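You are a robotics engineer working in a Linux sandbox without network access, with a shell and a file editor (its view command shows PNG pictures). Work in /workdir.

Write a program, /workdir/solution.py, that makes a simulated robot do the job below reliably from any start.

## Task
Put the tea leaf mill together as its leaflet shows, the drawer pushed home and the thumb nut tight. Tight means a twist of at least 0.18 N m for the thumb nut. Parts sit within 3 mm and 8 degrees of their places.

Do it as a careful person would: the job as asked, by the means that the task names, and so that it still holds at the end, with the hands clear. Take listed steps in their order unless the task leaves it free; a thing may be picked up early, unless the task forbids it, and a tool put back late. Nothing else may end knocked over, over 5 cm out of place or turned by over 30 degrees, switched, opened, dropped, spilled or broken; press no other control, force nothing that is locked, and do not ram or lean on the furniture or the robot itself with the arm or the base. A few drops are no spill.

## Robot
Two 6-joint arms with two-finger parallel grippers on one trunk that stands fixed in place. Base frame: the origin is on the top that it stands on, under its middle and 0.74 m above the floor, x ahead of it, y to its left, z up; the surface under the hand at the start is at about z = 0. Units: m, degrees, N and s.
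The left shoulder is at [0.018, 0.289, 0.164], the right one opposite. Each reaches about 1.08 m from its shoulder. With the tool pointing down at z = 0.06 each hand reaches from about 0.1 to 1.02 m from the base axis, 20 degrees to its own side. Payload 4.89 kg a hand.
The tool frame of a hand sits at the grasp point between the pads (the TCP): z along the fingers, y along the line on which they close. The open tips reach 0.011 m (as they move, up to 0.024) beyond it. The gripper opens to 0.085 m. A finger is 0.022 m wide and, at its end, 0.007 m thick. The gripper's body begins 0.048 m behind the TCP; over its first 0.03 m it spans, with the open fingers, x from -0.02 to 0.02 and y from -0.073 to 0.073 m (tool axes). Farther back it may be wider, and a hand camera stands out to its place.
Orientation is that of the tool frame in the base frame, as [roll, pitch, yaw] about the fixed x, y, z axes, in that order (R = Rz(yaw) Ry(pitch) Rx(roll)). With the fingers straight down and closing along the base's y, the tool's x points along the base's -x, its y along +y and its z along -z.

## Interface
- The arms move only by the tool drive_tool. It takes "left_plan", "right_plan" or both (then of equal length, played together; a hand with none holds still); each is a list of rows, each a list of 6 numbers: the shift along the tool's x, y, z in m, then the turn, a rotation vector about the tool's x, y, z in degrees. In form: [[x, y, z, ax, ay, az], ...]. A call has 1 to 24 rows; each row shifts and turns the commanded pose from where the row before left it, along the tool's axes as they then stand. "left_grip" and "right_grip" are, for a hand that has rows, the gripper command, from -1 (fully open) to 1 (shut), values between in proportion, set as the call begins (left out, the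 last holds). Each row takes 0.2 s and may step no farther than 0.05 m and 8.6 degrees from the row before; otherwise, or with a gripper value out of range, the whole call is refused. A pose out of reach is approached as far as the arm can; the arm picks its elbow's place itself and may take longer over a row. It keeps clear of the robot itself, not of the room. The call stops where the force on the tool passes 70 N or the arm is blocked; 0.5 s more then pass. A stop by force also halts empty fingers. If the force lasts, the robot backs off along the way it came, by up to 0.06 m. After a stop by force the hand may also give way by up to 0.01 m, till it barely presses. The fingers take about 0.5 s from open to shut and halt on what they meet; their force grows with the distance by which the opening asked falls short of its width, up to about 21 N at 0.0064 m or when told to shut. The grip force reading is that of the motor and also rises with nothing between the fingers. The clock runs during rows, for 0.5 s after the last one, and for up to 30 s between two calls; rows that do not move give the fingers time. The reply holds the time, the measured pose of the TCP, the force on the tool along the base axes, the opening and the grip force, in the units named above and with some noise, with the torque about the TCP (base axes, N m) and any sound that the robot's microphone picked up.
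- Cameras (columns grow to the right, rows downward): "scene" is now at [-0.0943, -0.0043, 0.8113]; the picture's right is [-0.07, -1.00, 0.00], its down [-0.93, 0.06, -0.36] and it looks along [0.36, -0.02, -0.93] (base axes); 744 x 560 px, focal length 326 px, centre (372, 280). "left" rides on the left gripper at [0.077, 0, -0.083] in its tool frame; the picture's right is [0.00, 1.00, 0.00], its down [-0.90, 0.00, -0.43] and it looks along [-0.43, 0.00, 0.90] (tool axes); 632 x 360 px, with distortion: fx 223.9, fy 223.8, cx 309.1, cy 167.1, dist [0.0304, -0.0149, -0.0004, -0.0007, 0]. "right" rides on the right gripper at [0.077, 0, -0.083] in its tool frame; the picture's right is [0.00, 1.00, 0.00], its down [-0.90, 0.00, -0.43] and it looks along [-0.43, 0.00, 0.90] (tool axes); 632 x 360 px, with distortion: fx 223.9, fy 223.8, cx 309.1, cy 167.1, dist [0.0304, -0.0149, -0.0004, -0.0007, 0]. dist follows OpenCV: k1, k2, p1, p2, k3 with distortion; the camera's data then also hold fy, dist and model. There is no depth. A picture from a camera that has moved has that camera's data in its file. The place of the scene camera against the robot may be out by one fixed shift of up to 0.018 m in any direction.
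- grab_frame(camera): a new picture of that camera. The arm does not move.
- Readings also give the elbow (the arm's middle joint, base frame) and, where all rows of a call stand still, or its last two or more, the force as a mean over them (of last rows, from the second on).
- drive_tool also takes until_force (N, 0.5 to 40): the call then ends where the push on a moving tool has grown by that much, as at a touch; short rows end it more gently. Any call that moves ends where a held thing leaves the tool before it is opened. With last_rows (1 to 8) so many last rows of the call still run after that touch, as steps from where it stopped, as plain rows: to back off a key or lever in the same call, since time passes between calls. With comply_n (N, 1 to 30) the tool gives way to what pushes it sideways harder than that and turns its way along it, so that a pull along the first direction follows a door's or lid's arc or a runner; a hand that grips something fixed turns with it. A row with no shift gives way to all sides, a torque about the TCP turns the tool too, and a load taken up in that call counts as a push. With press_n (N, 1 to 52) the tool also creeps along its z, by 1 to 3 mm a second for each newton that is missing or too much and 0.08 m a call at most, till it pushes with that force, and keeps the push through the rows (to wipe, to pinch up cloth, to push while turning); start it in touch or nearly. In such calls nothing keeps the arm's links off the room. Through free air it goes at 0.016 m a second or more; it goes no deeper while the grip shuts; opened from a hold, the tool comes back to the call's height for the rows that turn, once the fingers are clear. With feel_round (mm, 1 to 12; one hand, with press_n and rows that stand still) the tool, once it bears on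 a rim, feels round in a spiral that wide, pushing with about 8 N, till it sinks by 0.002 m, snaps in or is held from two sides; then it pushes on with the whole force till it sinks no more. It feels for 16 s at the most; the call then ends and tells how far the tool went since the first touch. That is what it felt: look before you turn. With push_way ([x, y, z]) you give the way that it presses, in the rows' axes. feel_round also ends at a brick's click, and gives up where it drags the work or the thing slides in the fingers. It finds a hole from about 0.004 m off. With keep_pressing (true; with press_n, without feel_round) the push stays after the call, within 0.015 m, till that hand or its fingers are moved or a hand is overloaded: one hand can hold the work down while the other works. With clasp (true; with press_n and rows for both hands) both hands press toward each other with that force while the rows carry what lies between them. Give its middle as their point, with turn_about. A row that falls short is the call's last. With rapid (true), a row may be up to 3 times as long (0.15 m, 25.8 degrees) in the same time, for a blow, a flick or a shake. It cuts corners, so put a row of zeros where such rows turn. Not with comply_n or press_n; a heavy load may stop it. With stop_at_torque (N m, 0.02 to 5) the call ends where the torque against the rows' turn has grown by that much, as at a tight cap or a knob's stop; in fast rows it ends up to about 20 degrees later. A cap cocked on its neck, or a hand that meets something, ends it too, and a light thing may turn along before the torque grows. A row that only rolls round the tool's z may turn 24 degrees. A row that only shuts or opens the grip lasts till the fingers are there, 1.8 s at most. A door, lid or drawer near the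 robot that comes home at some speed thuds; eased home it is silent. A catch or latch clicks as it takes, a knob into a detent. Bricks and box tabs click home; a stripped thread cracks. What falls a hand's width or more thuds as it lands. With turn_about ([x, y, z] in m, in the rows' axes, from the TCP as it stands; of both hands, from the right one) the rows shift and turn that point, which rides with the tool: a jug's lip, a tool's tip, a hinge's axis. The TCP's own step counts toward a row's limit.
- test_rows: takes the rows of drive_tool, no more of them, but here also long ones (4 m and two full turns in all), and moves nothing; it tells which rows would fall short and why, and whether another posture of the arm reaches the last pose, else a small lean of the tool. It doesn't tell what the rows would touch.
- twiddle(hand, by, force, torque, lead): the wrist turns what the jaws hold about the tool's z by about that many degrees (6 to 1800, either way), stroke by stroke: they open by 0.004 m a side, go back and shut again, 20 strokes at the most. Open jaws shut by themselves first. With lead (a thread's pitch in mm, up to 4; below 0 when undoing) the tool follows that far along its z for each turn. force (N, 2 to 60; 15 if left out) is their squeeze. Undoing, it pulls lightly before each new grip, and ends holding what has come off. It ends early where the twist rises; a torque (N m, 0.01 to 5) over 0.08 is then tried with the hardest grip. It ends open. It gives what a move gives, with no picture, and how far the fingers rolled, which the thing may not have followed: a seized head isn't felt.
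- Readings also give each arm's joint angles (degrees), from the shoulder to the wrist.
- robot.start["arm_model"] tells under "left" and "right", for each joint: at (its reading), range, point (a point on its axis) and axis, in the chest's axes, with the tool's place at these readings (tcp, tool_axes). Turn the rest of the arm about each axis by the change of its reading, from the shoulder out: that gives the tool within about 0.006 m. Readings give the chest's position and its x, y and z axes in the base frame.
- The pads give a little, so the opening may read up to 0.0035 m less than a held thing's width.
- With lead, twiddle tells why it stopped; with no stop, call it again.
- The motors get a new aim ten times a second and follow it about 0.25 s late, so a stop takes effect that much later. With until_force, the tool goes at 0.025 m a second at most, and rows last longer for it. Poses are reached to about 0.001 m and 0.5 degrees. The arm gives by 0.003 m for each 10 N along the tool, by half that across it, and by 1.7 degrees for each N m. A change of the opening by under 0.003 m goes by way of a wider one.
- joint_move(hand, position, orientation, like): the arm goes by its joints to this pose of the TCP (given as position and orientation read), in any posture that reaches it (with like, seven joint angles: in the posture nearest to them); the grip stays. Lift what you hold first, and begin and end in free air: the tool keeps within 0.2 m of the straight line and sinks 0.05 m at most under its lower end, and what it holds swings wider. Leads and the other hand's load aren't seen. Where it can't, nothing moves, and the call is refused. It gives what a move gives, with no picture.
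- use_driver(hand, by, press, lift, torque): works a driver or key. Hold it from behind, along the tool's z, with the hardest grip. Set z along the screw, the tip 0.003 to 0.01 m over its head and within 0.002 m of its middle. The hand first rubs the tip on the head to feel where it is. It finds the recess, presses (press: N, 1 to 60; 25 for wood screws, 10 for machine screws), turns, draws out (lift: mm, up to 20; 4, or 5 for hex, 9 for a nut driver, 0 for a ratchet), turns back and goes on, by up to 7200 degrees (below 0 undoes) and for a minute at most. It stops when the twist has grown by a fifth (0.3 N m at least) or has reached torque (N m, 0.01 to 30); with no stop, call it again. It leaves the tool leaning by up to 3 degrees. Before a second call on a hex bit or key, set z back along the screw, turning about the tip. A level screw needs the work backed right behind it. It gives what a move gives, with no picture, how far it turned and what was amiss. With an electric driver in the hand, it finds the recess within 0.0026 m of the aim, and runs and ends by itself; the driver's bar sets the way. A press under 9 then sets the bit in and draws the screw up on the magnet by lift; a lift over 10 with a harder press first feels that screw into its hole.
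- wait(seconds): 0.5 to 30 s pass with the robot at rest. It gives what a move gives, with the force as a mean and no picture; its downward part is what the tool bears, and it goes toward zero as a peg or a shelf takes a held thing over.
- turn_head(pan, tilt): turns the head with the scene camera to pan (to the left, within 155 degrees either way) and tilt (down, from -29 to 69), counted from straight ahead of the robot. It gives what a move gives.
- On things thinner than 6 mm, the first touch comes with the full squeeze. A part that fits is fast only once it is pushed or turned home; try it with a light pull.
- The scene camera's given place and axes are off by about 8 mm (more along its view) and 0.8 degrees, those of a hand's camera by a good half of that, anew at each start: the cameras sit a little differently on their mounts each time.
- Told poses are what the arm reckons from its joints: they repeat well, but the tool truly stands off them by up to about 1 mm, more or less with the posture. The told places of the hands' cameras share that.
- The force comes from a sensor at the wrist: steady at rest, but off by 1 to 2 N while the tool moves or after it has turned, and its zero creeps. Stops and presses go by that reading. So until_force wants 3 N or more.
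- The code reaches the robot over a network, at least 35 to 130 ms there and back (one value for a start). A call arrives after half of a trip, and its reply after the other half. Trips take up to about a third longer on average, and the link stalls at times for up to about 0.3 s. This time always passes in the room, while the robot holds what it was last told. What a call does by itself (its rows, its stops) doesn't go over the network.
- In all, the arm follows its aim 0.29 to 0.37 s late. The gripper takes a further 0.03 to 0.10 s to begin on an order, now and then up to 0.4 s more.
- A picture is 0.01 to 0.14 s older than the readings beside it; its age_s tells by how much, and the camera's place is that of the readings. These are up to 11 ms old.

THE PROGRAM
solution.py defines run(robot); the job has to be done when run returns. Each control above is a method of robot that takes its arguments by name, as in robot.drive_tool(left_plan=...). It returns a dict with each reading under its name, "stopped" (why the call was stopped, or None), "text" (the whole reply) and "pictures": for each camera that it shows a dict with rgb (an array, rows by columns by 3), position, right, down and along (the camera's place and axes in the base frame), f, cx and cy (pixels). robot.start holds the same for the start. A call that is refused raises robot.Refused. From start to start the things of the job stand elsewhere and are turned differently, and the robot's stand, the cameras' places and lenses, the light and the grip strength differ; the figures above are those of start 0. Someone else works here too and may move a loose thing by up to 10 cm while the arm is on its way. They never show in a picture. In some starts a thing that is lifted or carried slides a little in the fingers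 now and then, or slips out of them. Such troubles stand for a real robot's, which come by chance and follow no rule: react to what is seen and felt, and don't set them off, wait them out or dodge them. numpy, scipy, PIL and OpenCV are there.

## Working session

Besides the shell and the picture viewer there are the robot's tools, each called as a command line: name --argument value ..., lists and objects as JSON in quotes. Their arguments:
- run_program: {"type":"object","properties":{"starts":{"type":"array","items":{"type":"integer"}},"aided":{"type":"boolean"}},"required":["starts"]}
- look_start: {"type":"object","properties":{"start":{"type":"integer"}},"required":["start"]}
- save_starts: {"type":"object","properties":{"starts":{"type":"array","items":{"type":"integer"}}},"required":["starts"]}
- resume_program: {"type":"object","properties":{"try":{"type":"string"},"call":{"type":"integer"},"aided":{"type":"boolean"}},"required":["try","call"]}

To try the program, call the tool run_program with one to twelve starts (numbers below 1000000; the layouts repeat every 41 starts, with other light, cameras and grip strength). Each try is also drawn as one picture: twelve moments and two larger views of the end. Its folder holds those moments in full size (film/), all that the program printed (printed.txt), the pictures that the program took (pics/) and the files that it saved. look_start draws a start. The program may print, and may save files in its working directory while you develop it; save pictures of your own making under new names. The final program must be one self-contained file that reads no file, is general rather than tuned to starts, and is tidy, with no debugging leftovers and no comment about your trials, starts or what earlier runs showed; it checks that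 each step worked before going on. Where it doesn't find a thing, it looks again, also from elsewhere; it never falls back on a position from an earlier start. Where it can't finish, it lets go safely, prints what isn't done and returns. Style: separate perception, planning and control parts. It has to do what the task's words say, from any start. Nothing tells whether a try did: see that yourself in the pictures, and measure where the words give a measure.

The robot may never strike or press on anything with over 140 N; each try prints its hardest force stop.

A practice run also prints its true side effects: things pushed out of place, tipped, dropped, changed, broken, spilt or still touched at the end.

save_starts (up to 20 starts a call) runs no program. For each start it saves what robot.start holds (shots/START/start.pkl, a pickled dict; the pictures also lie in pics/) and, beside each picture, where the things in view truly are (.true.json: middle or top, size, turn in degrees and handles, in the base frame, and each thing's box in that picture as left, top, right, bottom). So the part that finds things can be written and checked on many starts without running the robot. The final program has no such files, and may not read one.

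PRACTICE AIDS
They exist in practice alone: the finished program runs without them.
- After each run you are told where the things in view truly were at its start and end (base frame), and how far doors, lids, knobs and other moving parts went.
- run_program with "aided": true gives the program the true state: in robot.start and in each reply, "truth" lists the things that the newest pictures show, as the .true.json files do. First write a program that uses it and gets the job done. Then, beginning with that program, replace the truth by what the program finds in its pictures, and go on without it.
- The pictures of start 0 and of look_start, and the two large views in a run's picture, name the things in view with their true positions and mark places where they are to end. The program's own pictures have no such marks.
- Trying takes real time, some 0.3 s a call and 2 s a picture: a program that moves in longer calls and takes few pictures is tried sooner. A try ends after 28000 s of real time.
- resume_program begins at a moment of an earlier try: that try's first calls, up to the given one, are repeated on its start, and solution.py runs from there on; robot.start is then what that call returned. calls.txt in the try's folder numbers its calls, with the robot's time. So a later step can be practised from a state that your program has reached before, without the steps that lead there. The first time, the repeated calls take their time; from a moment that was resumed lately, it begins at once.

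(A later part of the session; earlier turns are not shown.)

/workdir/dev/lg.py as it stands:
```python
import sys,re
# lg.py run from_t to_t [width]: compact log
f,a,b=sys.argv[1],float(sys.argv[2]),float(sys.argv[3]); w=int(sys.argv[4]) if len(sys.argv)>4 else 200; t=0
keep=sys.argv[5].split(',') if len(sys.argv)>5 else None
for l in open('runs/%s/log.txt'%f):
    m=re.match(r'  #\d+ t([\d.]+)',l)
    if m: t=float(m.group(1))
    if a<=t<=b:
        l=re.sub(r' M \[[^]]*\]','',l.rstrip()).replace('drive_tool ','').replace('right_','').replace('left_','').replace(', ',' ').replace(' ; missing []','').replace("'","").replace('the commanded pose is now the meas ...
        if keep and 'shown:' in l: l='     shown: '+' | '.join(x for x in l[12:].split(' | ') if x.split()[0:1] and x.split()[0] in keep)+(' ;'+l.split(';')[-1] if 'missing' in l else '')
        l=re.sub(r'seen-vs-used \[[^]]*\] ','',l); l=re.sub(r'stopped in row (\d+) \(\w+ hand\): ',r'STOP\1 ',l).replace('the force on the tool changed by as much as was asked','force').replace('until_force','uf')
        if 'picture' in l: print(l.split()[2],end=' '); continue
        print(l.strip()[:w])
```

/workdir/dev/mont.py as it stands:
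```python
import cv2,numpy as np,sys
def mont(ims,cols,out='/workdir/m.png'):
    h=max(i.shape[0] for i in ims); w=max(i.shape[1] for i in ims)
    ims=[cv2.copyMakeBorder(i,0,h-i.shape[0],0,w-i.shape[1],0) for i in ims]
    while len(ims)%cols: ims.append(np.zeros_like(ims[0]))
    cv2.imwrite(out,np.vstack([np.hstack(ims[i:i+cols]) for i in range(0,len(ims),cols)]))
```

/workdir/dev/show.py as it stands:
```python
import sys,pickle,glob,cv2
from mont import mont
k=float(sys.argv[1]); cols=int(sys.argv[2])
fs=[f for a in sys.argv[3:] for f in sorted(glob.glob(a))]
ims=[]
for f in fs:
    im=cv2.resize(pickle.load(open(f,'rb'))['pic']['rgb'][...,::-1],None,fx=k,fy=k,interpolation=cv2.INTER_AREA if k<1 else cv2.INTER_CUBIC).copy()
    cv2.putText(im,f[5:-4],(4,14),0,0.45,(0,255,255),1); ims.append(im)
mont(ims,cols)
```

run_program --starts '[38,8,26,13]' --aided true

```text
start 38: the program ran to its end; ended at 770 s after 300 calls; force stops 0; side effects: none; picture: runs/019_start38/film.png
truly, at the start (base frame, m): leaf mill base middle [0.388, -0.063, 0.085], turned 88.0 degrees; powder drawer middle [0.257, 0.101, 0.017], turned 100.0 degrees; burr cone middle [0.31, 0.182, 0.013], turned -158.0 degrees; burr ring middle [0.131, -0.045, 0.01], turned -59.0 degrees; copper hopper middle [0.137, -0.209, 0.025], turned 170.0 degrees; hopper lid middle [0.208, -0.311, 0.011], turned -101.0 degrees; mill crank middle [0.25, -0.179, 0.018], turned -179.0 degrees; thumb nut middle [0.245, -0.246, 0.008], turned -175.0 degrees; leaflet middle [0.61, -0.047, 0.133], turned -87.0 degrees
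truly, at the end (base frame, m): leaf mill base middle [0.378, -0.084, 0.085], turned 162.0 degrees; powder drawer middle [0.385, -0.065, 0.031], turned 162.0 degrees; burr cone middle [0.378, -0.084, 0.088], turned -150.0 degrees; burr ring middle [0.378, -0.084, 0.085], turned -53.0 degrees; copper hopper middle [0.377, -0.085, 0.106], turned 170.0 degrees; hopper lid middle [0.378, -0.084, 0.136], turned -98.0 degrees; mill crank middle [0.344, -0.072, 0.165], turned 160.0 degrees; thumb nut middle [0.378, -0.084, 0.166], turned -109.0 degrees; leaflet middle [0.61, -0.047, 0.133], turned -87.0 degrees
[114] drawer 0 1 {} met False went [0.5, 29.1, -0.3] [-0.3, 0.1] mill [0.0, 0.0, 0.0] F [-0.6, -1.3, -0.7] 3.2s
[123] drawer 0 1 {'comply_n': 1.5} met False went [-0.2, 30.1, 0.1] [0.1, 0.3] mill [0.0, 0.0, 0.0] F [-0.1, -0.7, 0.9] 3.3s
[132] drawer 2 1 {} met False went [0.1, 29.6, 0.2] [0.2, -0.2] mill [0.0, 0.0, 0.0] F [-3.0, -1.1, 0.2] 3.4s
[140] drawer 2 1 {'comply_n': 1.5} met False went [-1.1, 30.4, 0.0] [-0.3, -0.2] mill [0.9, 0.4, 1.0] F [-1.3, -1.0, 0.4] 3.3s
[150] drawer 0 -1 {} met True went [-0.1, 23.8, 0.6] [-0.2, 0.3] mill [0.5, 16.1, 0.0] F [-0.6, -0.7, -0.8] 3.8s
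[159] drawer 0 -1 {'comply_n': 1.5} met False went [-0.1, 28.3, 0.5] [0.1, 0.8] mill [-0.3, 0.9, 0.0] F [0.8, -6.5, 1.4] 3.4s
[168] drawer 0 3.5 {} met False went [0.5, 29.9, -1.2] [-0.3, 0.2] mill [0.0, 0.0, 0.0] F [-0.6, -0.6, -2.9] 3.6s
[178] drawer 0 3.5 {'comply_n': 1.5} met False went [-0.5, 30.5, -1.4] [0.3, 0.1] mill [0.0, 0.0, 0.0] F [1.1, -0.9, -2.6] 3.6s
[188] drawer -2 -0.5 {} met False went [-0.3, 28.3, 0.1] [0.3, 0.4] mill [0.0, 0.0, 0.0] F [0.0, -5.6, -0.7] 3.7s
[197] drawer -2 -0.5 {'comply_n': 1.5} met False went [0.2, 28.5, -0.3] [0.1, 0.1] mill [0.0, 0.0, 0.0] F [1.0, -6.1, 0.0] 3.4s
[204] Setback: the leaf mill base has moved
[280] cone 0 0 {} met False short [0.3, -0.1, 0.2, 0.0, -0.1] mill [0.0, 0.0, 0.0] F [-0.3, 0.4, -1.1] 4.0s
[291] cone 0 0 {'comply_n': 1.5} met False short [0.0, -0.4, 0.4, 0.1, 0.2] mill [0.0, 0.0, 0.0] F [0.4, 0.0, -0.6] 4.0s
[302] cone 1.2 0 {} met False short [-0.3, 0.1, 1.1, 0.2, -0.3] mill [0.0, 0.0, 0.0] F [-2.3, -3.7, 2.6] 4.4s
[312] cone 1.2 0 {'comply_n': 1.5} met False short [-0.7, -0.6, 0.5, 0.6, -0.7] mill [0.0, 0.0, 0.0] F [0.4, -0.1, -0.4] 3.9s
[323] cone 0 -2 {} met False short [0.2, 0.6, 0.1, -0.1, -0.1] mill [0.0, 0.0, 0.0] F [0.3, 0.7, -0.6] 4.1s
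[333] cone 0 -2 {'comply_n': 1.5} met False short [-0.0, 1.0, 0.4, 0.0, 0.3] mill [0.0, 0.0, 0.0] F [-0.3, 0.0, -0.2] 4.0s
[344] cone -2 2 {} met False short [1.2, -1.4, 1.6, 0.0, 0.5] mill [-1.0, 0.0, 0.0] F [4.2, -4.3, 1.9] 4.3s
[354] cone -2 2 {'comply_n': 1.5} met True short [0.8, -1.3, 30.7, -0.0, 0.0] mill [0.0, 0.0, 0.0] F [0.0, 0.3, -0.4] 3.1s
[770] end; calls 300 pictures 112 real 1450 s cpu 104 s

start 8: the program ran to its end; ended at 845 s after 392 calls; force stops 0; side effects: none; picture: runs/019_start8/film.png
truly, at the start (base frame, m): leaf mill base middle [0.155, -0.172, 0.085], turned -101.0 degrees; powder drawer middle [0.417, 0.049, 0.017], turned 47.0 degrees; burr cone middle [0.18, 0.1, 0.013], turned -131.0 degrees; burr ring middle [0.347, 0.21, 0.01], turned 103.0 degrees; copper hopper middle [0.285, -0.334, 0.025], turned -4.0 degrees; hopper lid middle [0.367, -0.472, 0.011], turned 172.0 degrees; mill crank middle [0.333, -0.224, 0.018], turned -119.0 degrees; thumb nut middle [0.195, -0.03, 0.008], turned -46.0 degrees; leaflet middle [0.613, 0.015, 0.133], turned -91.0 degrees
truly, at the end (base frame, m): leaf mill base middle [0.173, -0.177, 0.085], turned -99.0 degrees; powder drawer middle [0.152, -0.173, 0.031], turned -99.0 degrees; burr cone middle [0.172, -0.176, 0.088], turned -123.0 degrees; burr ring middle [0.172, -0.177, 0.085], turned 105.0 degrees; copper hopper middle [0.172, -0.177, 0.106], turned -3.0 degrees; hopper lid middle [0.172, -0.177, 0.136], turned 173.0 degrees; mill crank middle [0.166, -0.214, 0.162], turned -99.0 degrees; thumb nut middle [-0.003, 0.061, 0.014], turned 127.0 degrees; leaflet middle [0.613, 0.015, 0.133], turned -91.0 degrees
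2.6, -1.1, -0.9] 3.4s
[144] drawer 2 1 {'comply_n': 1.5} met False went [-0.4, 29.3, 0.5] [-0.1, -0.0] mill [0.8, 1.2, 0.0] F [-2.3, -1.0, 0.1] 3.3s
[153] drawer 0 -1 {} met False went [-0.1, 28.5, 1.2] [-0.1, 0.3] mill [0.0, 17.3, 0.0] F [-0.1, -5.9, -0.4] 3.3s
[162] drawer 0 -1 {'comply_n': 1.5} met False went [-0.2, 28.9, 0.6] [-0.1, 0.5] mill [0.0, 0.0, 0.0] F [0.1, -4.0, -0.5] 3.6s
[171] drawer 0 3.5 {} met False went [-0.5, 29.6, -0.6] [-0.2, 0.3] mill [0.0, 0.0, 0.0] F [-0.1, -1.7, -1.3] 3.4s
[175] Setback: the leaf mill base has moved
[259] cone 0 0 {} met False short [0.2, 0.0, -0.0, -0.3, 0.1] mill [0.0, 0.0, 0.0] F [2.9, -1.6, 0.8] 3.7s
[269] cone 0 0 {'comply_n': 1.5} met False short [0.3, -0.0, -0.5, -0.2, -0.0] mill [0.0, 0.0, 0.0] F [0.3, -0.2, 0.2] 3.9s
[279] cone 1.2 0 {} met False short [-0.2, 0.2, -0.1, 0.1, 0.1] mill [0.0, 0.0, 0.0] F [0.3, -0.3, -0.1] 3.9s
[288] cone 1.2 0 {'comply_n': 1.5} met False short [-0.4, 0.1, -0.2, 0.1, 0.2] mill [0.0, 0.0, 0.0] F [0.0, -0.1, 0.1] 3.9s
[298] cone 0 -2 {} met False short [0.3, 1.2, 0.6, -0.4, 0.2] mill [0.0, 0.0, 0.0] F [1.2, 3.0, 1.1] 3.9s
[306] cone 0 -2 {'comply_n': 1.5} met True short [0.8, 0.4, 31.0, 0.1, 0.2] mill [0.0, 0.0, 0.0] F [1.0, 1.6, -1.3] 2.6s
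[313] cone -2 2 {} met True short [0.6, -1.4, 30.4, 0.1, -0.1] mill [-1.0, 1.0, 0.0] F [0.5, 0.1, -1.0] 2.8s
[321] cone -2 2 {'comply_n': 1.5} met True short [0.9, -1.5, 29.8, 0.2, 0.0] mill [0.0, 0.0, 0.0] F [0.9, -1.3, -1.3] 2.8s
[569] Setback: the thumb nut does not get tight
[634] Setback: the thumb nut is not to be found
[698] Setback: the thumb nut is not to be found
[762] Setback: the thumb nut is not to be found
[827] Setback: the thumb nut is not to be found
[845] Setback: the thumb nut cannot be reached
[845] Setback: the thumb nut cannot be reached
[845] Setback: the thumb nut cannot be reached
[845] Setback: the thumb nut cannot be reached
[845] Setback: the thumb nut cannot be reached
[845] Setback: the thumb nut cannot be reached
[845] Setback: the thumb nut cannot be reached
[845] Setback: the thumb nut cannot be reached
[845] Setback: the thumb nut cannot be reached
[845] Setback: the thumb nut cannot be reached
[845] Setback: the thumb nut cannot be reached
[845] Setback: the thumb nut cannot be reached
[845] Setback: the thumb nut cannot be reached
[845] Setback: the thumb nut cannot be reached
[845] Setback: the thumb nut cannot be reached
[845] Not done: thumb nut
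[845] end; calls 392 pictures 153 real 1464 s cpu 139 s

start 26: the program ran to its end; ended at 94 s after 43 calls; force stops 0; side effects: none; picture: runs/019_start26/film.png
truly, at the start (base frame, m): leaf mill base middle [0.215, 0.074, 0.085], turned 105.0 degrees; powder drawer middle [0.071, 0.152, 0.017], turned -169.0 degrees; burr cone middle [0.477, 0.434, 0.013], turned -147.0 degrees; burr ring middle [0.302, 0.28, 0.01], turned -6.0 degrees; copper hopper middle [0.359, -0.18, 0.025], turned 119.0 degrees; hopper lid middle [0.321, -0.082, 0.011], turned 89.0 degrees; mill crank middle [0.173, -0.118, 0.018], turned -129.0 degrees; thumb nut middle [0.39, 0.03, 0.008], turned 14.0 degrees; leaflet middle [0.58, 0.029, 0.133], turned -97.0 degrees
truly, at the end (base frame, m): leaf mill base middle [0.165, 0.024, 0.085], turned 103.0 degrees; powder drawer middle [0.071, 0.152, 0.017], turned -169.0 degrees; burr cone middle [0.477, 0.434, 0.013], turned -147.0 degrees; burr ring middle [0.302, 0.28, 0.01], turned -6.0 degrees; copper hopper middle [0.359, -0.18, 0.025], turned 119.0 degrees; hopper lid middle [0.321, -0.082, 0.011], turned 89.0 degrees; mill crank middle [0.173, -0.118, 0.018], turned -129.0 degrees; thumb nut middle [0.39, 0.03, 0.008], turned 14.0 degrees; leaflet middle [0.58, 0.029, 0.133], turned -97.0 degrees
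[31] Setback: the mill has moved
[58] Setback: the arm fell short
[60] Setback: the arm fell short
[61] Setback: the arm fell short
[64] Setback: the arm fell short
[66] Setback: the arm fell short
[68] Setback: the arm fell short
[70] Setback: the arm fell short
[72] Setback: the arm fell short
[74] Setback: the arm fell short
[76] Setback: the arm fell short
[78] Setback: the arm fell short
[80] Setback: the arm fell short
[82] Setback: the arm fell short
[84] Setback: the arm fell short
[86] Setback: the arm fell short
[87] Setback: the arm fell short
[89] Setback: the arm fell short
[91] Setback: the arm fell short
[94] Setback: the arm fell short
[94] Not done: powder drawer, burr cone, burr ring, copper hopper, hopper lid, mill crank, thumb nut
[94] end; calls 43 pictures 11 real 157 s cpu 40 s

start 13: the program ran to its end; ended at 1634 s after 742 calls; force stops 0; side effects: none; picture: runs/019_start13/film.png
truly, at the start (base frame, m): leaf mill base middle [0.162, -0.009, 0.085], turned 28.0 degrees; powder drawer middle [0.2, 0.168, 0.017], turned 98.0 degrees; burr cone middle [0.368, 0.383, 0.013], turned -68.0 degrees; burr ring middle [0.381, 0.071, 0.01], turned -37.0 degrees; copper hopper middle [0.263, -0.366, 0.025], turned -31.0 degrees; hopper lid middle [0.302, -0.072, 0.011], turned 85.0 degrees; mill crank middle [0.294, -0.195, 0.018], turned 154.0 degrees; thumb nut middle [0.205, -0.139, 0.008], turned -82.0 degrees; leaflet middle [0.616, 0.087, 0.133], turned -87.0 degrees
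truly, at the end (base frame, m): leaf mill base middle [0.166, 0.012, 0.085], turned -21.0 degrees; powder drawer middle [0.159, -0.007, 0.031], turned -21.0 degrees; burr cone middle [0.166, 0.012, 0.088], turned -68.0 degrees; burr ring middle [0.166, 0.013, 0.085], turned -52.0 degrees; copper hopper middle [0.262, -0.492, 0.029], turned 124.0 degrees; hopper lid middle [0.302, -0.072, 0.011], turned 85.0 degrees; mill crank middle [0.294, -0.195, 0.018], turned 154.0 degrees; thumb nut middle [0.205, -0.139, 0.008], turned -82.0 degrees; leaflet middle [0.616, 0.087, 0.133], turned -87.0 degrees
.8s
[209] drawer 0 -1 {} met False went [0.6, 28.9, 1.0] [-0.0, -0.0] mill [0.0, 0.0, 0.0] F [-0.6, -1.1, 3.2] 3.1s
[219] drawer 0 -1 {'comply_n': 1.5} met False went [-0.0, 29.8, 0.9] [-0.0, -0.1] mill [-0.3, 4.1, 1.0] F [0.1, -0.5, 0.0] 3.8s
[229] drawer 0 3.5 {} met False went [0.3, 28.9, -1.2] [-0.1, 0.5] mill [-1.1, 17.4, 0.0] F [0.3, -5.1, -4.2] 3.6s
[232] Setback: the leaf mill base has moved
[332] cone 0 0 {} met False short [-0.3, -0.1, 0.6, 0.1, -0.1] mill [0.0, 0.0, 0.0] F [0.2, 0.1, -0.6] 3.9s
[342] cone 0 0 {'comply_n': 1.5} met False short [0.0, 0.2, 0.2, 0.1, -0.1] mill [0.0, 0.0, 0.0] F [-0.1, -0.1, 0.0] 4.1s
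[350] cone 1.2 0 {} met True short [-0.7, -0.1, 31.9, -0.4, -0.2] mill [0.0, 0.0, 0.0] F [-0.6, -0.3, -0.8] 3.0s
[360] cone 1.2 0 {'comply_n': 1.5} met False short [-0.6, -0.1, 0.5, 0.1, -0.2] mill [0.0, 0.0, 0.0] F [-0.4, -0.1, -0.2] 4.0s
[370] cone 0 -2 {} met False short [0.1, 1.2, 1.3, -0.1, -0.2] mill [0.0, 0.0, 0.0] F [0.3, 2.6, 1.1] 4.2s
[381] cone 0 -2 {'comply_n': 1.5} met False short [-0.3, 2.0, 0.9, -0.2, 0.0] mill [0.0, 0.0, 0.0] F [-0.1, 0.1, -0.1] 4.1s
[390] cone -2 2 {} met True short [0.5, -0.7, 32.4, 0.2, -0.2] mill [0.0, 0.0, 0.0] F [2.9, 0.3, -1.4] 2.9s
[398] cone -2 2 {'comply_n': 1.5} met True short [1.1, -1.1, 31.5, 0.1, 0.3] mill [0.0, 0.0, 0.0] F [1.2, -1.7, -1.7] 2.7s
[506] Setback: stopped in row 11 (right hand): the held thing left the tool; the commanded pose is now the measured one
[557] Setback: the arm fell short
[609] Setback: the arm fell short
[662] Setback: the arm fell short
[715] Setback: the arm fell short
[767] Setback: the arm fell short
[816] Setback: the copper hopper is not where it was
[881] Setback: the copper hopper is not where it was
[946] Setback: the copper hopper is not where it was
[977] Setback: the copper hopper is not where it was
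[1042] Setback: the copper hopper is not where it was
[1107] Setback: the copper hopper is not where it was
[1172] Setback: the copper hopper is not where it was
[1237] Setback: the copper hopper is not where it was
[1303] Setback: the copper hopper is not where it was
[1368] Setback: the copper hopper is not where it was
[1434] Setback: the copper hopper is not where it was
[1500] Setback: the copper hopper is not where it was
[1567] Setback: the copper hopper is not where it was
[1634] Setback: the copper hopper is not where it was
[1634] Not done: copper hopper, hopper lid, mill crank, thumb nut
[1634] end; calls 742 pictures 290 real 2277 s cpu 233 s
```

```bash
cd /workdir; python3 dev/lg.py 019_start8 465 580 260 base,crank,nut | head -70; echo; python3 dev/lg.py 019_start26 20 62 200 base | head -50
```

```text
#234 t465.4 r 4 rows  [130.6 -170.2 274.4 -9.5 15.8] F [-0.5 -0.1 -0.9] o 0.0395
v090 shown: base c0.62 s0.91 v1.0 e[-0.0 -0.5] y0.5 | crank c0.83 s0.93 v1.0 e[-0.9 -0.1] y-0.3 | nut c0.88 s0.98 v1.0 e[-0.4 -0.4]
seat: hopper lid s0.94 n140 [0.0 -0.1 0.2 -0.0 0.0 -0.0] true [0.0 0.0 0.0 0.0 0.0 -88.0] tilt 0
>> take right [350.0 -192.0 26.0 -119.0 0.0] score 0.014 mill crank
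#236 t469.8 r 15 rows  [350.3 -191.7 226.6 -119.2 -0.0] F [2.1 0.4 -0.4] o 0.0395
#237 t471.0 r 2 rows {grip: -0.04} [350.3 -191.7 226.6 -119.2 -0.1] F [1.8 0.1 -0.2] o 0.0448
v091 shown: base c0.54 s0.85 v1.0 e[-0.2 -1.0] y-0.2 | crank c0.93 s0.97 v1.0 e[-0.2 0.2] y-0.2 | nut c0.96 s0.94 v1.0 e[-1.3 -0.5]
#239 t478.6 r 24 rows {uf: 5.0} [350.2 -191.8 111.3 -119.2 0.0] F [-0.2 0.2 0.3] o 0.0448
#240 t481.1 r 9 rows {uf: 5.0} [350.6 -191.7 75.4 -119.2 0.0] F [0.2 0.3 0.1] o 0.0448
v092 shown: base c0.76 s0.76 v0.4 e[0.0 -1.2] y0.4 | crank c0.73 s0.93 v1.0 e[-0.6 -0.5] y-0.0
#242 t485.0 r 11 rows {uf: 5.0} [350.2 -192.3 27.2 -119.2 0.0] F [0.1 -0.2 -0.2] o 0.0448
#243 t486.5 r 3 rows {grip: 1.0} [350.2 -192.3 27.2 -119.2 0.0] F [-0.2 -0.2 -0.3] o 0.0199
v093 load: FIRST s0.89 slip [0.0 0.0 0.0] true-used [0.7 0.4 0.5] tilt 0/0
shown: base c0.74 s0.77 v0.3 e[0.9 -1.9] y0.9
#245 t490.6 r 12 rows  [348.7 -192.7 224.5 -119.2 0.1] F [-0.2 -0.4 -1.3] o 0.0199
>> put_on right [172.0 -177.0 174.0 -100.0 -0.0] score 0.015 mill crank
#246 t493.2 r 9 rows  [171.6 -176.8 227.2 -100.0 -0.0] F [-0.4 -0.6 -1.0] o 0.0199
v094 load:  s0.82 slip [0.0 -0.6 -0.3] true-used [-0.2 1.0 -0.1] tilt 0/0
shown: base c0.57 s0.86 v1.0 e[-0.2 -0.9] y-0.9
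#248 t496.1 r 7 rows {uf: 5.0} [171.6 -176.6 205.6 -101.0 -0.6] F [-0.3 -0.5 -0.5] o 0.0199
v095 load:  s0.90 slip [0.0 -0.6 -0.3] true-used [0.4 0.5 0.9] tilt 1/0
shown: base c0.52 s0.82 v0.9 e[-0.3 -1.3] y-0.9
#250 t499.8 r 8 rows {uf: 12} [172.2 -176.9 174.6 -101.0 -0.1] F [0.0 0.5 2.9] o 0.0199
#251 t501.2 r 2 rows {grip: 0.15} [172.4 -177.1 173.6 -101.0 -0.1] F [0.3 0.0 -0.2] o 0.0364
#252 t502.7 r 4 rows  [172.0 -177.2 227.3 -101.0 -0.1] F [0.1 0.4 -0.7] o 0.0364
>> check mill crank
#253 t506.1 r 13 rows  [124.3 -205.5 302.2 -10.7 16.0] F [-2.2 -0.4 -0.9] o 0.0364
v096 shown: base c0.55 s0.80 v1.0 e[-0.4 -0.5] y0.3 | nut c0.91 s0.92 v1.0 e[-1.2 -0.6]
seat: mill crank s0.84 n169 [-0.2 -0.1 3.0 0.0 3.4 -3.4] true [1.0 0.5 -9.0 0.0 0.0 0.0] tilt 8
>> take right [194.0 -31.0 29.0 0.0 0.0] score 0.015 thumb nut
#255 t509.3 r 7 rows  [194.4 -30.8 225.3 -0.1 0.3] F [-2.5 -0.1 0.1] o 0.0364
#256 t510.7 r 2 rows {grip: -0.23} [194.4 -30.9 225.4 -0.1 -0.1] F [-2.4 0.1 0.1] o 0.0525
v097 shown: base c0.54 s0.81 v1.0 e[0.7 -0.7] y0.4 | nut c0.98 s0.97 v1.0 e[-0.2 -1.2]
#258 t517.3 r 24 rows {uf: 5.0} [194.7 -30.6 108.2 -0.1 -0.1] F [0.3 0.0 0.0] o 0.0525
#259 t519.7 r 8 rows {uf: 5.0} [194.3 -31.5 78.3 -0.1 0.3] F [0.2 -0.1 -0.1] o 0.0525
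v098 shown: base c0.59 s0.74 v0.6 e[1.5 -1.6] y0.3 | nut c0.96 s0.96 v1.0 e[0.7 -0.8]
#261 t523.6 r 11 rows {uf: 5.0} [195.6 -30.4 28.2 -0.1 -0.1] F [-0.4 0.2 0.3] o 0.0525
#262 t525.1 r 3 rows {grip: 1.0} [195.5 -30.4 28.2 0.1 -0.1] F [0.3 0.4 0.2] o 0.0273
v099 load: FIRST s1.00 slip [0.0 0.0 0.0] true-used [-0.7 0.4 0.5] tilt 0/0
shown: base c0.75 s0.72 v0.4 e[1.6 -1.7] y0.4
#264 t529.5 r 12 rows  [193.8 -30.9 225.0 0.1 -0.2] F [-0.1 0.2 -1.2] o 0.0273
>> put_on right [173.0 -177.0 186.0 35.0 0.0] score 0.015 thumb nut
#265 t531.7 r 7 rows  [173.0 -176.8 225.8 35.1 -0.0] F [-1.2 0.5 -0.7] o 0.0273
v100 load:  s1.00 slip [0.0 0.0 0.0] true-used [-1.2 -0.3 -0.1] tilt 0/0
shown: base c0.57 s0.75 v1.0 e[-0.2 -0.4] y0.3
#267 t534.9 r 6 rows {uf: 5.0} [171.5 -176.1 205.8 35.1 0.1] F [0.1 -0.4 0.0] o 0.0273
v101 load:  s0.99 slip [0.0 0.0 0.0] true-used [-0.7 -0.0 -0.1] tilt 0/0
shown: base c0.53 s0.75 v0.9 e[-0.4 -0.5] y0.2
#269 t537.9 r 5 rows {uf: 5} [172.0 -176.2 196.4 35.1 0.4] F [2.4 1.2 -1.9] o 0.0273 STOP5 force; the commanded pose now lies on the rows line as far along as the tool got {STOP5 "force; the commanded pose now lies on the rows line as far along as the tool got
v102 load:  s0.96 slip [0.0 0.0 0.0] true-used [-0.3 0.0 0.3] tilt 1/0
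shown: base c0.52 s0.77 v0.9 e[-0.4 -0.4] y0.2
#271 t547.4 r 2 rows {press_n: 8 feel_round: 3} [173.5 -176.4 191.8 34.7 -0.1] F [5.3 -1.9 -4.3] o 0.0273 STOP2 it sank and bears again or is held from two sides;  {the right tool went since the first touch: [0.0015 -0.0002 -0.0046] STOP2 it sank and bears aga
TEXT t: 547.4 | the right tool went since the first touch: [0.0015 -0.0002 -0.0046] | STOP2 it sank and bears again or is held from two sides;
>> tighten
#272 t568.8 twiddle r 0 rows {by: 1800 force: 15 torque: 0.25 lead: 1.0} [170.6 -170.3 194.7 64.6 -0.2] F [-0.7 -0.1 -0.5] o 0.0 the grip shut on nothing {fingers rolled: 150.0 strokes: 2}
TEXT t: 568.8 | fingers rolled: 150.0 | strokes: 2 | stopped: the grip shut on nothing
PRINT Setback: the thumb nut does not get tight
#273 t571.2 r 8 rows {uf: 12} [170.2 -170.1 225.1 64.6 -0.2] F [0.1 -0.2 -0.4] o 0.0
>> seek thumb nut
#274 t574.0 r 10 rows  [150.9 -30.5 256.6 0.2 1.3] F [1.9 -0.5 -0.6] o 0.0
v103 shown: base c0.56 s0.76 v1.0 e[-0.1 -0.3] y-0.1 ; missing [nut] ; missing [nut]
#276 t579.1 r 16 rows  [217.8 -69.7 255.9 119.8 0.9] F [-1.0 -0.7 0.1] o 0.0
v104 shown: base c0.57 s0.79 v0.9 e[0.5 0.7] y-0.1 ; missing [nut] ; missing [nut]

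#11 t22.0 r 11 rows  [256.1 43.8 246.2 -30.2 -19.1] F [3.4 -1.1 -1.8] o 0.0851
v005 shown: base c0.62 s0.96 v1.0 e[-2.6 -4.9] y-90.1
#13 t26.0 r 14 rows  [157.0 -37.3 241.0 59.7 31.3] F [-4.1 0.8 4.3] o 0.0851
v006 shown: base c0.61 s0.90 v1.0 e[4.3 -3.1] y-90.0
#15 t30.9 r 16 rows  [317.1 10.5 219.6 -29.8 -44.0] F [3.6 -2.8 -3.9] o 0.0851
v007 shown: base c0.66 s0.91 v1.0 e[-1.7 -5.2] y-90.2
PRINT Setback: the mill has moved
>> calibrate right
#17 t33.4 r 5 rows  [201.8 -6.4 247.5 -32.3 -19.0] F [3.7 -0.6 -2.3] o 0.0851
v008 shown: base c0.63 s0.98 v1.0 e[-2.5 -4.9] y-90.2
#19 t37.4 r 14 rows  [98.7 -82.8 241.4 57.9 30.9] F [-4.0 0.4 3.9] o 0.0851
v009 shown: base c0.53 s0.89 v1.0 e[4.6 -3.7] y-90.0
#21 t42.3 r 16 rows  [261.9 -43.0 220.3 -32.1 -43.9] F [4.1 -1.5 -2.9] o 0.0851
v010 shown: base c0.67 s0.91 v1.0 e[-1.9 -5.4] y-90.2
#23 t46.4 r 13 rows  [181.4 101.2 263.7 -102.5 18.9] F [7.8 0.5 -3.3] o 0.0851
v011 shown: base c0.69 s0.90 v1.0 e[-5.3 1.0] y-90.2
MOUNT [4.6 0.7 3.8 0.2 0.2 -0.1]
shown: base c0.64 s0.99 v1.0 e[0.1 0.0] y-90.0
shown: base c0.53 s0.91 v1.0 e[0.7 0.7] y-89.9
shown: base c0.68 s0.93 v1.0 e[0.5 -0.4] y-90.1
shown: base c0.69 s0.91 v1.0 e[0.1 -0.4] y-90.0
>> find_front
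front 1 [ 0:1.1/0.07 3:1.2/0.13  2:1.1/0.09]
front 1 [ 0:1.1/0.07 3:1.2/0.13  2:1.1/0.09]
front 1 [ 0:1.1/0.07 3:1.2/0.13  2:1.1/0.09]
>> take right [73.0 142.0 28.0 101.0 0.0] score 0.006 powder drawer
#25 t57.9 l 10 rows  [492.9 473.2 498.1 22.6 -4.7] F [1.6 -1.1 -1.7] o 0.0851
PRINT Setback: the arm fell short
>> take right [73.0 142.0 28.0 101.0 0.0] score 0.007 powder drawer
#26 t59.6 r 11 rows  [181.7 101.1 263.4 -102.4 18.9] F [8.0 0.9 -3.8] o 0.0851
PRINT Setback: the arm fell short
>> take right [73.0 142.0 28.0 101.0 0.0] score 0.006 powder drawer
#27 t61.3 l 4 rows  [492.7 472.9 497.9 22.5 -4.6] F [1.3 -1.3 -1.7] o 0.0851
PRINT Setback: the arm fell short
>> take right [73.0 142.0 28.0 101.0 0.0] score 0.006 powder drawer
```

```bash
cd /workdir; python3 dev/lg.py 019_start13 485 565 220 hopper | head -60; grep -h "PRINT drawer" runs/019_start8/log.txt runs/019_start13/log.txt | cut -c7-170
```

```text
#214 t488.1 r 10 rows  [291.7 -336.8 226.2 45.0 -32.0] F [-0.1 0.7 -0.1] o 0.064
#215 t489.5 r 2 rows {grip: -0.93} [291.7 -336.8 226.1 44.9 -32.0] F [0.1 0.6 -0.1] o 0.082
v083 shown: hopper c0.95 s0.90 v1.0 e[-0.2 0.7]
#217 t495.4 r 24 rows {uf: 5.0} [292.5 -335.7 106.5 45.0 -32.1] F [0.1 0.0 0.6] o 0.082
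#218 t497.3 r 6 rows {uf: 5.0} [284.9 -343.2 88.8 45.0 -32.0] F [0.3 0.1 -0.2] o 0.082
v084 shown: hopper c0.95 s1.00 v1.0 e[0.1 0.4]
#220 t500.5 r 11 rows {uf: 5.0} [266.4 -362.0 48.3 44.9 -32.0] F [0.2 0.3 -0.1] o 0.082
#221 t502.1 r 3 rows {grip: 1.0} [266.3 -361.9 48.5 45.2 -31.8] F [-0.1 -0.1 -0.3] o 0.0572
v085 load: FIRST s1.00 slip [0.0 0.0 0.0] true-used [-0.8 -0.6 -0.0] tilt 0/0
shown:
#223 t506.3 r 11 rows  [292.4 -336.5 224.1 44.9 -32.0] F [-0.2 0.1 -0.7] o 0.0 STOP11 the held thing left the tool;  {heard: thud STOP11 the held thing left the tool; }
PRINT Setback: STOP11 the held thing left the tool;
>> seek copper hopper
#224 t508.8 r 8 rows  [272.6 -365.5 260.0 -0.0 -10.8] F [-0.1 1.5 -0.8] o 0.0
v086 shown:  ; missing [hopper]
#226 t513.8 r 17 rows  [285.4 -404.3 257.7 119.8 1.1] F [0.2 -0.9 0.2] o 0.0
v087 shown:  ; missing [hopper]
#228 t520.0 r 24 rows  [285.9 -342.5 256.5 -71.8 1.1] F [-0.8 3.0 -1.6] o 0.0
#229 t522.1 r 7 rows  [285.0 -326.6 256.6 -119.8 0.9] F [-1.0 4.0 -2.3] o 0.0
v088 shown:  ; missing [hopper]
#231 t526.6 r 16 rows  [262.7 0.0 317.2 0.0 -4.1] F [-0.5 1.0 -1.4] o 0.0
v089 shown:  ; missing [hopper]
#233 t530.3 r 12 rows  [294.1 -313.0 317.1 -81.7 -4.0] F [-0.8 3.9 -1.8] o 0.0
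v090 shown:  ; missing [hopper]
#235 t534.5 r 15 rows  [284.2 225.4 294.1 -98.5 -33.9] F [-0.1 3.4 -1.3] o 0.0
v091 shown:  ; missing [hopper]
#237 t536.9 r 5 rows  [260.5 145.5 286.4 -71.4 -45.4] F [0.2 2.9 -0.8] o 0.0
#238 t541.4 r 19 rows  [248.1 125.5 264.8 64.6 -0.2] F [0.1 0.1 -0.2] o 0.0
#239 t545.4 r 16 rows  [118.1 0.5 317.8 179.7 -3.9] F [0.3 -1.5 0.5] o 0.0
v092 shown:  ; missing [hopper]
#241 t550.0 r 16 rows  [135.5 -237.0 294.2 64.0 -33.9] F [-0.2 -0.4 -0.4] o 0.0
v093 shown:  ; missing [hopper]
#243 t555.4 r 20 rows  [95.4 189.2 427.4 -84.0 -33.6] F [0.0 2.9 -1.3] o 0.0
v094 shown:  ; missing [hopper]
#245 t556.9 r 9 rows  [126.2 166.7 412.2 -78.1 -29.1] F [-0.4 3.0 -1.1] o 0.0
PRINT Setback: the arm fell short
>> seek copper hopper
#246 t560.9 r 16 rows  [271.0 -367.0 262.6 -0.4 -11.2] F [-0.5 1.8 -0.8] o 0.0
v095 shown:  ; missing [hopper]
drawer 0 1 {} met False went [-0.6, 29.8, -0.2] [0.0, -0.4] mill [0.0, 0.0, 0.0] F [0.1, 0.1, -0.6] 3.5s
drawer 0 1 {'comply_n': 1.5} met False went [-0.1, 30.1, -0.1] [0.1, -0.2] mill [0.0, 0.0, 0.0] F [0.1, -0.2, 0.2] 3.6s
drawer 2 1 {} met False went [-0.2, 29.9, 0.4] [0.3, -0.1] mill [1.0, 0.2, 1.0] F [-2.6, -1.1, -0.9] 3.4s
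drawer 2 1 {'comply_n': 1.5} met False went [-0.4, 29.3, 0.5] [-0.1, -0.0] mill [0.8, 1.2, 0.0] F [-2.3, -1.0, 0.1] 3.3s
drawer 0 -1 {} met False went [-0.1, 28.5, 1.2] [-0.1, 0.3] mill [0.0, 17.3, 0.0] F [-0.1, -5.9, -0.4] 3.3s
drawer 0 -1 {'comply_n': 1.5} met False went [-0.2, 28.9, 0.6] [-0.1, 0.5] mill [0.0, 0.0, 0.0] F [0.1, -4.0, -0.5] 3.6s
drawer 0 3.5 {} met False went [-0.5, 29.6, -0.6] [-0.2, 0.3] mill [0.0, 0.0, 0.0] F [-0.1, -1.7, -1.3] 3.4s
drawer 0 1 {} met False went [-0.2, 29.2, -0.4] [0.0, -0.0] mill [0.0, 0.0, 0.0] F [0.3, -0.4, -0.9] 3.5s
drawer 0 1 {'comply_n': 1.5} met False went [-0.1, 29.6, -0.3] [0.1, 0.1] mill [0.0, 0.0, 0.0] F [0.3, -0.3, -0.2] 4.0s
drawer 2 1 {} met False went [-0.6, 28.9, -0.4] [0.5, 0.2] mill [0.0, 0.0, 0.0] F [-3.7, -2.1, -0.3] 3.8s
drawer 2 1 {'comply_n': 1.5} met False went [-0.5, 29.8, 0.2] [0.5, -0.3] mill [1.0, 0.3, 0.0] F [-3.4, -1.7, 0.0] 3.8s
drawer 0 -1 {} met False went [0.6, 28.9, 1.0] [-0.0, -0.0] mill [0.0, 0.0, 0.0] F [-0.6, -1.1, 3.2] 3.1s
drawer 0 -1 {'comply_n': 1.5} met False went [-0.0, 29.8, 0.9] [-0.0, -0.1] mill [-0.3, 4.1, 1.0] F [0.1, -0.5, 0.0] 3.8s
drawer 0 3.5 {} met False went [0.3, 28.9, -1.2] [-0.1, 0.5] mill [-1.1, 17.4, 0.0] F [0.3, -5.1, -4.2] 3.6s
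```

```bash
cd /workdir; python3 dev/lg.py 019_start38 420 780 230 base,nut | grep -v "^v[0-9]* shown: *$" | grep -E "load|uf: 12|uf: 5\}|seat|twiddle|feel_round|>>|PRINT" | cut -c1-210; grep -E "^ +#(269|271|272) " runs/019_start8/log.txt | cut -c1-420; rm -f m.png; python3 dev/show.py 1 2 'runs/019_start8/v10[123].pkl' 'runs/019_start13/v086.pkl'
```

```text
v089 load: FIRST s0.95 slip [0.0 0.0 0.0] true-used [-0.7 -0.6 -0.0] tilt 0/0
>> put_on right [382.0 -83.0 128.0 15.0 -32.0] score 0.015 copper hopper
v090 load:  s0.91 slip [-0.0 0.5 0.2] true-used [-0.2 -0.0 -0.8] tilt 0/0
v091 load:  s0.90 slip [-0.0 0.5 0.2] true-used [-0.6 -0.0 0.1] tilt 0/0
#229 t455.9 r 21 rows {uf: 12} [382.7 -83.3 128.1 15.1 -31.9] F [-0.6 -0.9 2.7] o 0.0581
>> check copper hopper
seat: copper hopper s0.84 n169 [0.1 0.2 1.8 -0.0 -0.0 -0.0] true [0.6 1.3 0.0 0.0 0.0 9.0] tilt 0
>> take right [216.0 -310.0 40.0 15.0 -32.0] score 0.014 hopper lid
v095 load: FIRST s0.95 slip [0.0 0.0 0.0] true-used [-0.3 -0.3 -0.4] tilt 0/1
>> put_on right [385.0 -82.0 165.0 15.0 -32.0] score 0.015 hopper lid
v096 load:  s0.88 slip [0.4 -0.4 1.0] true-used [-1.0 -0.7 0.2] tilt 0/1
v097 load:  s0.86 slip [0.3 -1.8 -2.4] true-used [-1.4 -0.2 0.8] tilt 4/3
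v098 load:  s0.86 slip [0.3 -1.8 -2.4] true-used [-0.7 0.3 0.7] tilt 1/0
#251 t504.0 r 13 rows {uf: 12} [385.3 -81.3 166.3 15.0 -34.7] F [0.0 -0.8 5.1] o 0.022
>> check hopper lid
seat: hopper lid s0.90 n138 [0.4 -0.3 -0.0 0.0 -0.0 0.0] true [0.9 0.3 0.0 0.0 0.0 101.0] tilt 0
>> take right [287.0 -179.0 26.0 181.0 0.0] score 0.001 mill crank
v102 load: FIRST s0.89 slip [0.0 0.0 0.0] true-used [0.1 -0.4 0.4] tilt 0/0
>> put_on right [377.0 -83.0 173.0 162.0 -0.0] score 0.015 mill crank
v103 load:  s0.78 slip [-0.1 0.3 -2.6] true-used [0.4 0.3 -2.1] tilt 0/3
v104 load:  s0.76 slip [-0.1 0.3 -2.6] true-used [0.0 -0.4 -2.0] tilt 3/0
#271 t551.3 r 8 rows {uf: 12} [376.5 -83.8 173.2 160.5 -2.4] F [-0.4 -1.4 4.9] o 0.0199
>> check mill crank
seat: mill crank s0.89 n164 [0.0 -0.1 2.2 0.0 3.9 -2.6] true [1.5 -0.3 -9.0 0.0 0.0 1.0] tilt 8
>> take right [245.0 -246.0 29.0 -105.0 0.0] score 0.002 thumb nut
v108 load: FIRST s0.94 slip [0.0 0.0 0.0] true-used [-0.4 1.1 0.5] tilt 0/0
>> put_on right [377.0 -84.0 186.0 30.0 0.0] score 0.014 thumb nut
v109 load:  s0.99 slip [0.3 -0.4 -0.4] true-used [-1.0 -0.4 0.6] tilt 0/1
v110 load:  s0.97 slip [0.3 -0.4 -0.4] true-used [-1.2 -1.2 -0.0] tilt 1/0
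#291 t597.3 r 5 rows {uf: 5} [378.1 -83.6 192.9 29.6 -0.4] F [0.5 -1.0 -0.2] o 0.0273 STOP5 force; the commanded pose now lies on the rows line as far along as the tool got {STOP5 "force; the commanded pose now
>> tighten
#292 t661.8 twiddle r 0 rows {by: 1800 force: 15 torque: 0.25 lead: 1.0} [378.0 -84.0 189.0 -119.4 -0.6] F [-6.4 0.9 -1.1] o 0.0413  {fingers rolled: 1050.0 strokes: 7}
#293 t724.0 twiddle r 0 rows {by: 1800 force: 15 torque: 0.25 lead: 1.0} [377.8 -84.2 186.1 -118.8 -0.7] F [-6.5 0.7 -0.8] o 0.0413  {fingers rolled: 900.0 strokes: 6}
#294 t760.2 twiddle r 0 rows {by: 1800 force: 15 torque: 0.25 lead: 1.0} [377.7 -84.3 185.1 26.2 0.3] F [-0.2 -0.7 -1.1] o 0.0416 the twist at the wrist rose to the torque asked for {fingers rolled: 225.0 strok
>> check thumb nut
seat: thumb nut s0.85 n62 [-0.0 0.0 1.3 -0.0 0.0 -0.0] true [0.0 0.0 1.0 0.0 0.0 89.0] tilt 0
>> check powder drawer
seat: powder drawer s0.92 n53 [-0.1 -1.2 -0.0 -0.0 0.0 -0.2] true [-0.8 0.3 0.0 0.0 0.0 0.0] tilt 0
  #269 t537.9 drive_tool r 5 rows {'until_force': 5} [172.0, -176.2, 196.4, 35.1, 0.4] F [2.4, 1.2, -1.9] M [0.1, -0.03, -0.01] o 0.0273 stopped in row 5 (right hand): the force on the tool changed by as much as was asked; the commanded pose now lies on the row's line, as far along as the tool got {'stopped in row 5 (right hand)': "the force on the tool changed by as much as was asked; the commanded pose now lies on 
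  #271 t547.4 drive_tool r 2 rows {'press_n': 8, 'feel_round': 3} [173.5, -176.4, 191.8, 34.7, -0.1] F [5.3, -1.9, -4.3] M [-0.03, -0.06, -0.03] o 0.0273 stopped in row 2 (right hand): it sank and bears again, or is held from two sides; the commanded pose is now the measured one {'the right tool went since the first touch': [0.0015, -0.0002, -0.0046], 'stopped in row 2 (right hand)': 'it sank and bears again, or is h
  #272 t568.8 twiddle r 0 rows {'by': 1800, 'force': 15, 'torque': 0.25, 'lead': 1.0} [170.6, -170.3, 194.7, 64.6, -0.2] F [-0.7, -0.1, -0.5] M [0.05, -0.08, -0.02] o 0.0 the grip shut on nothing {'fingers rolled': 150.0, 'strokes': 2}
```

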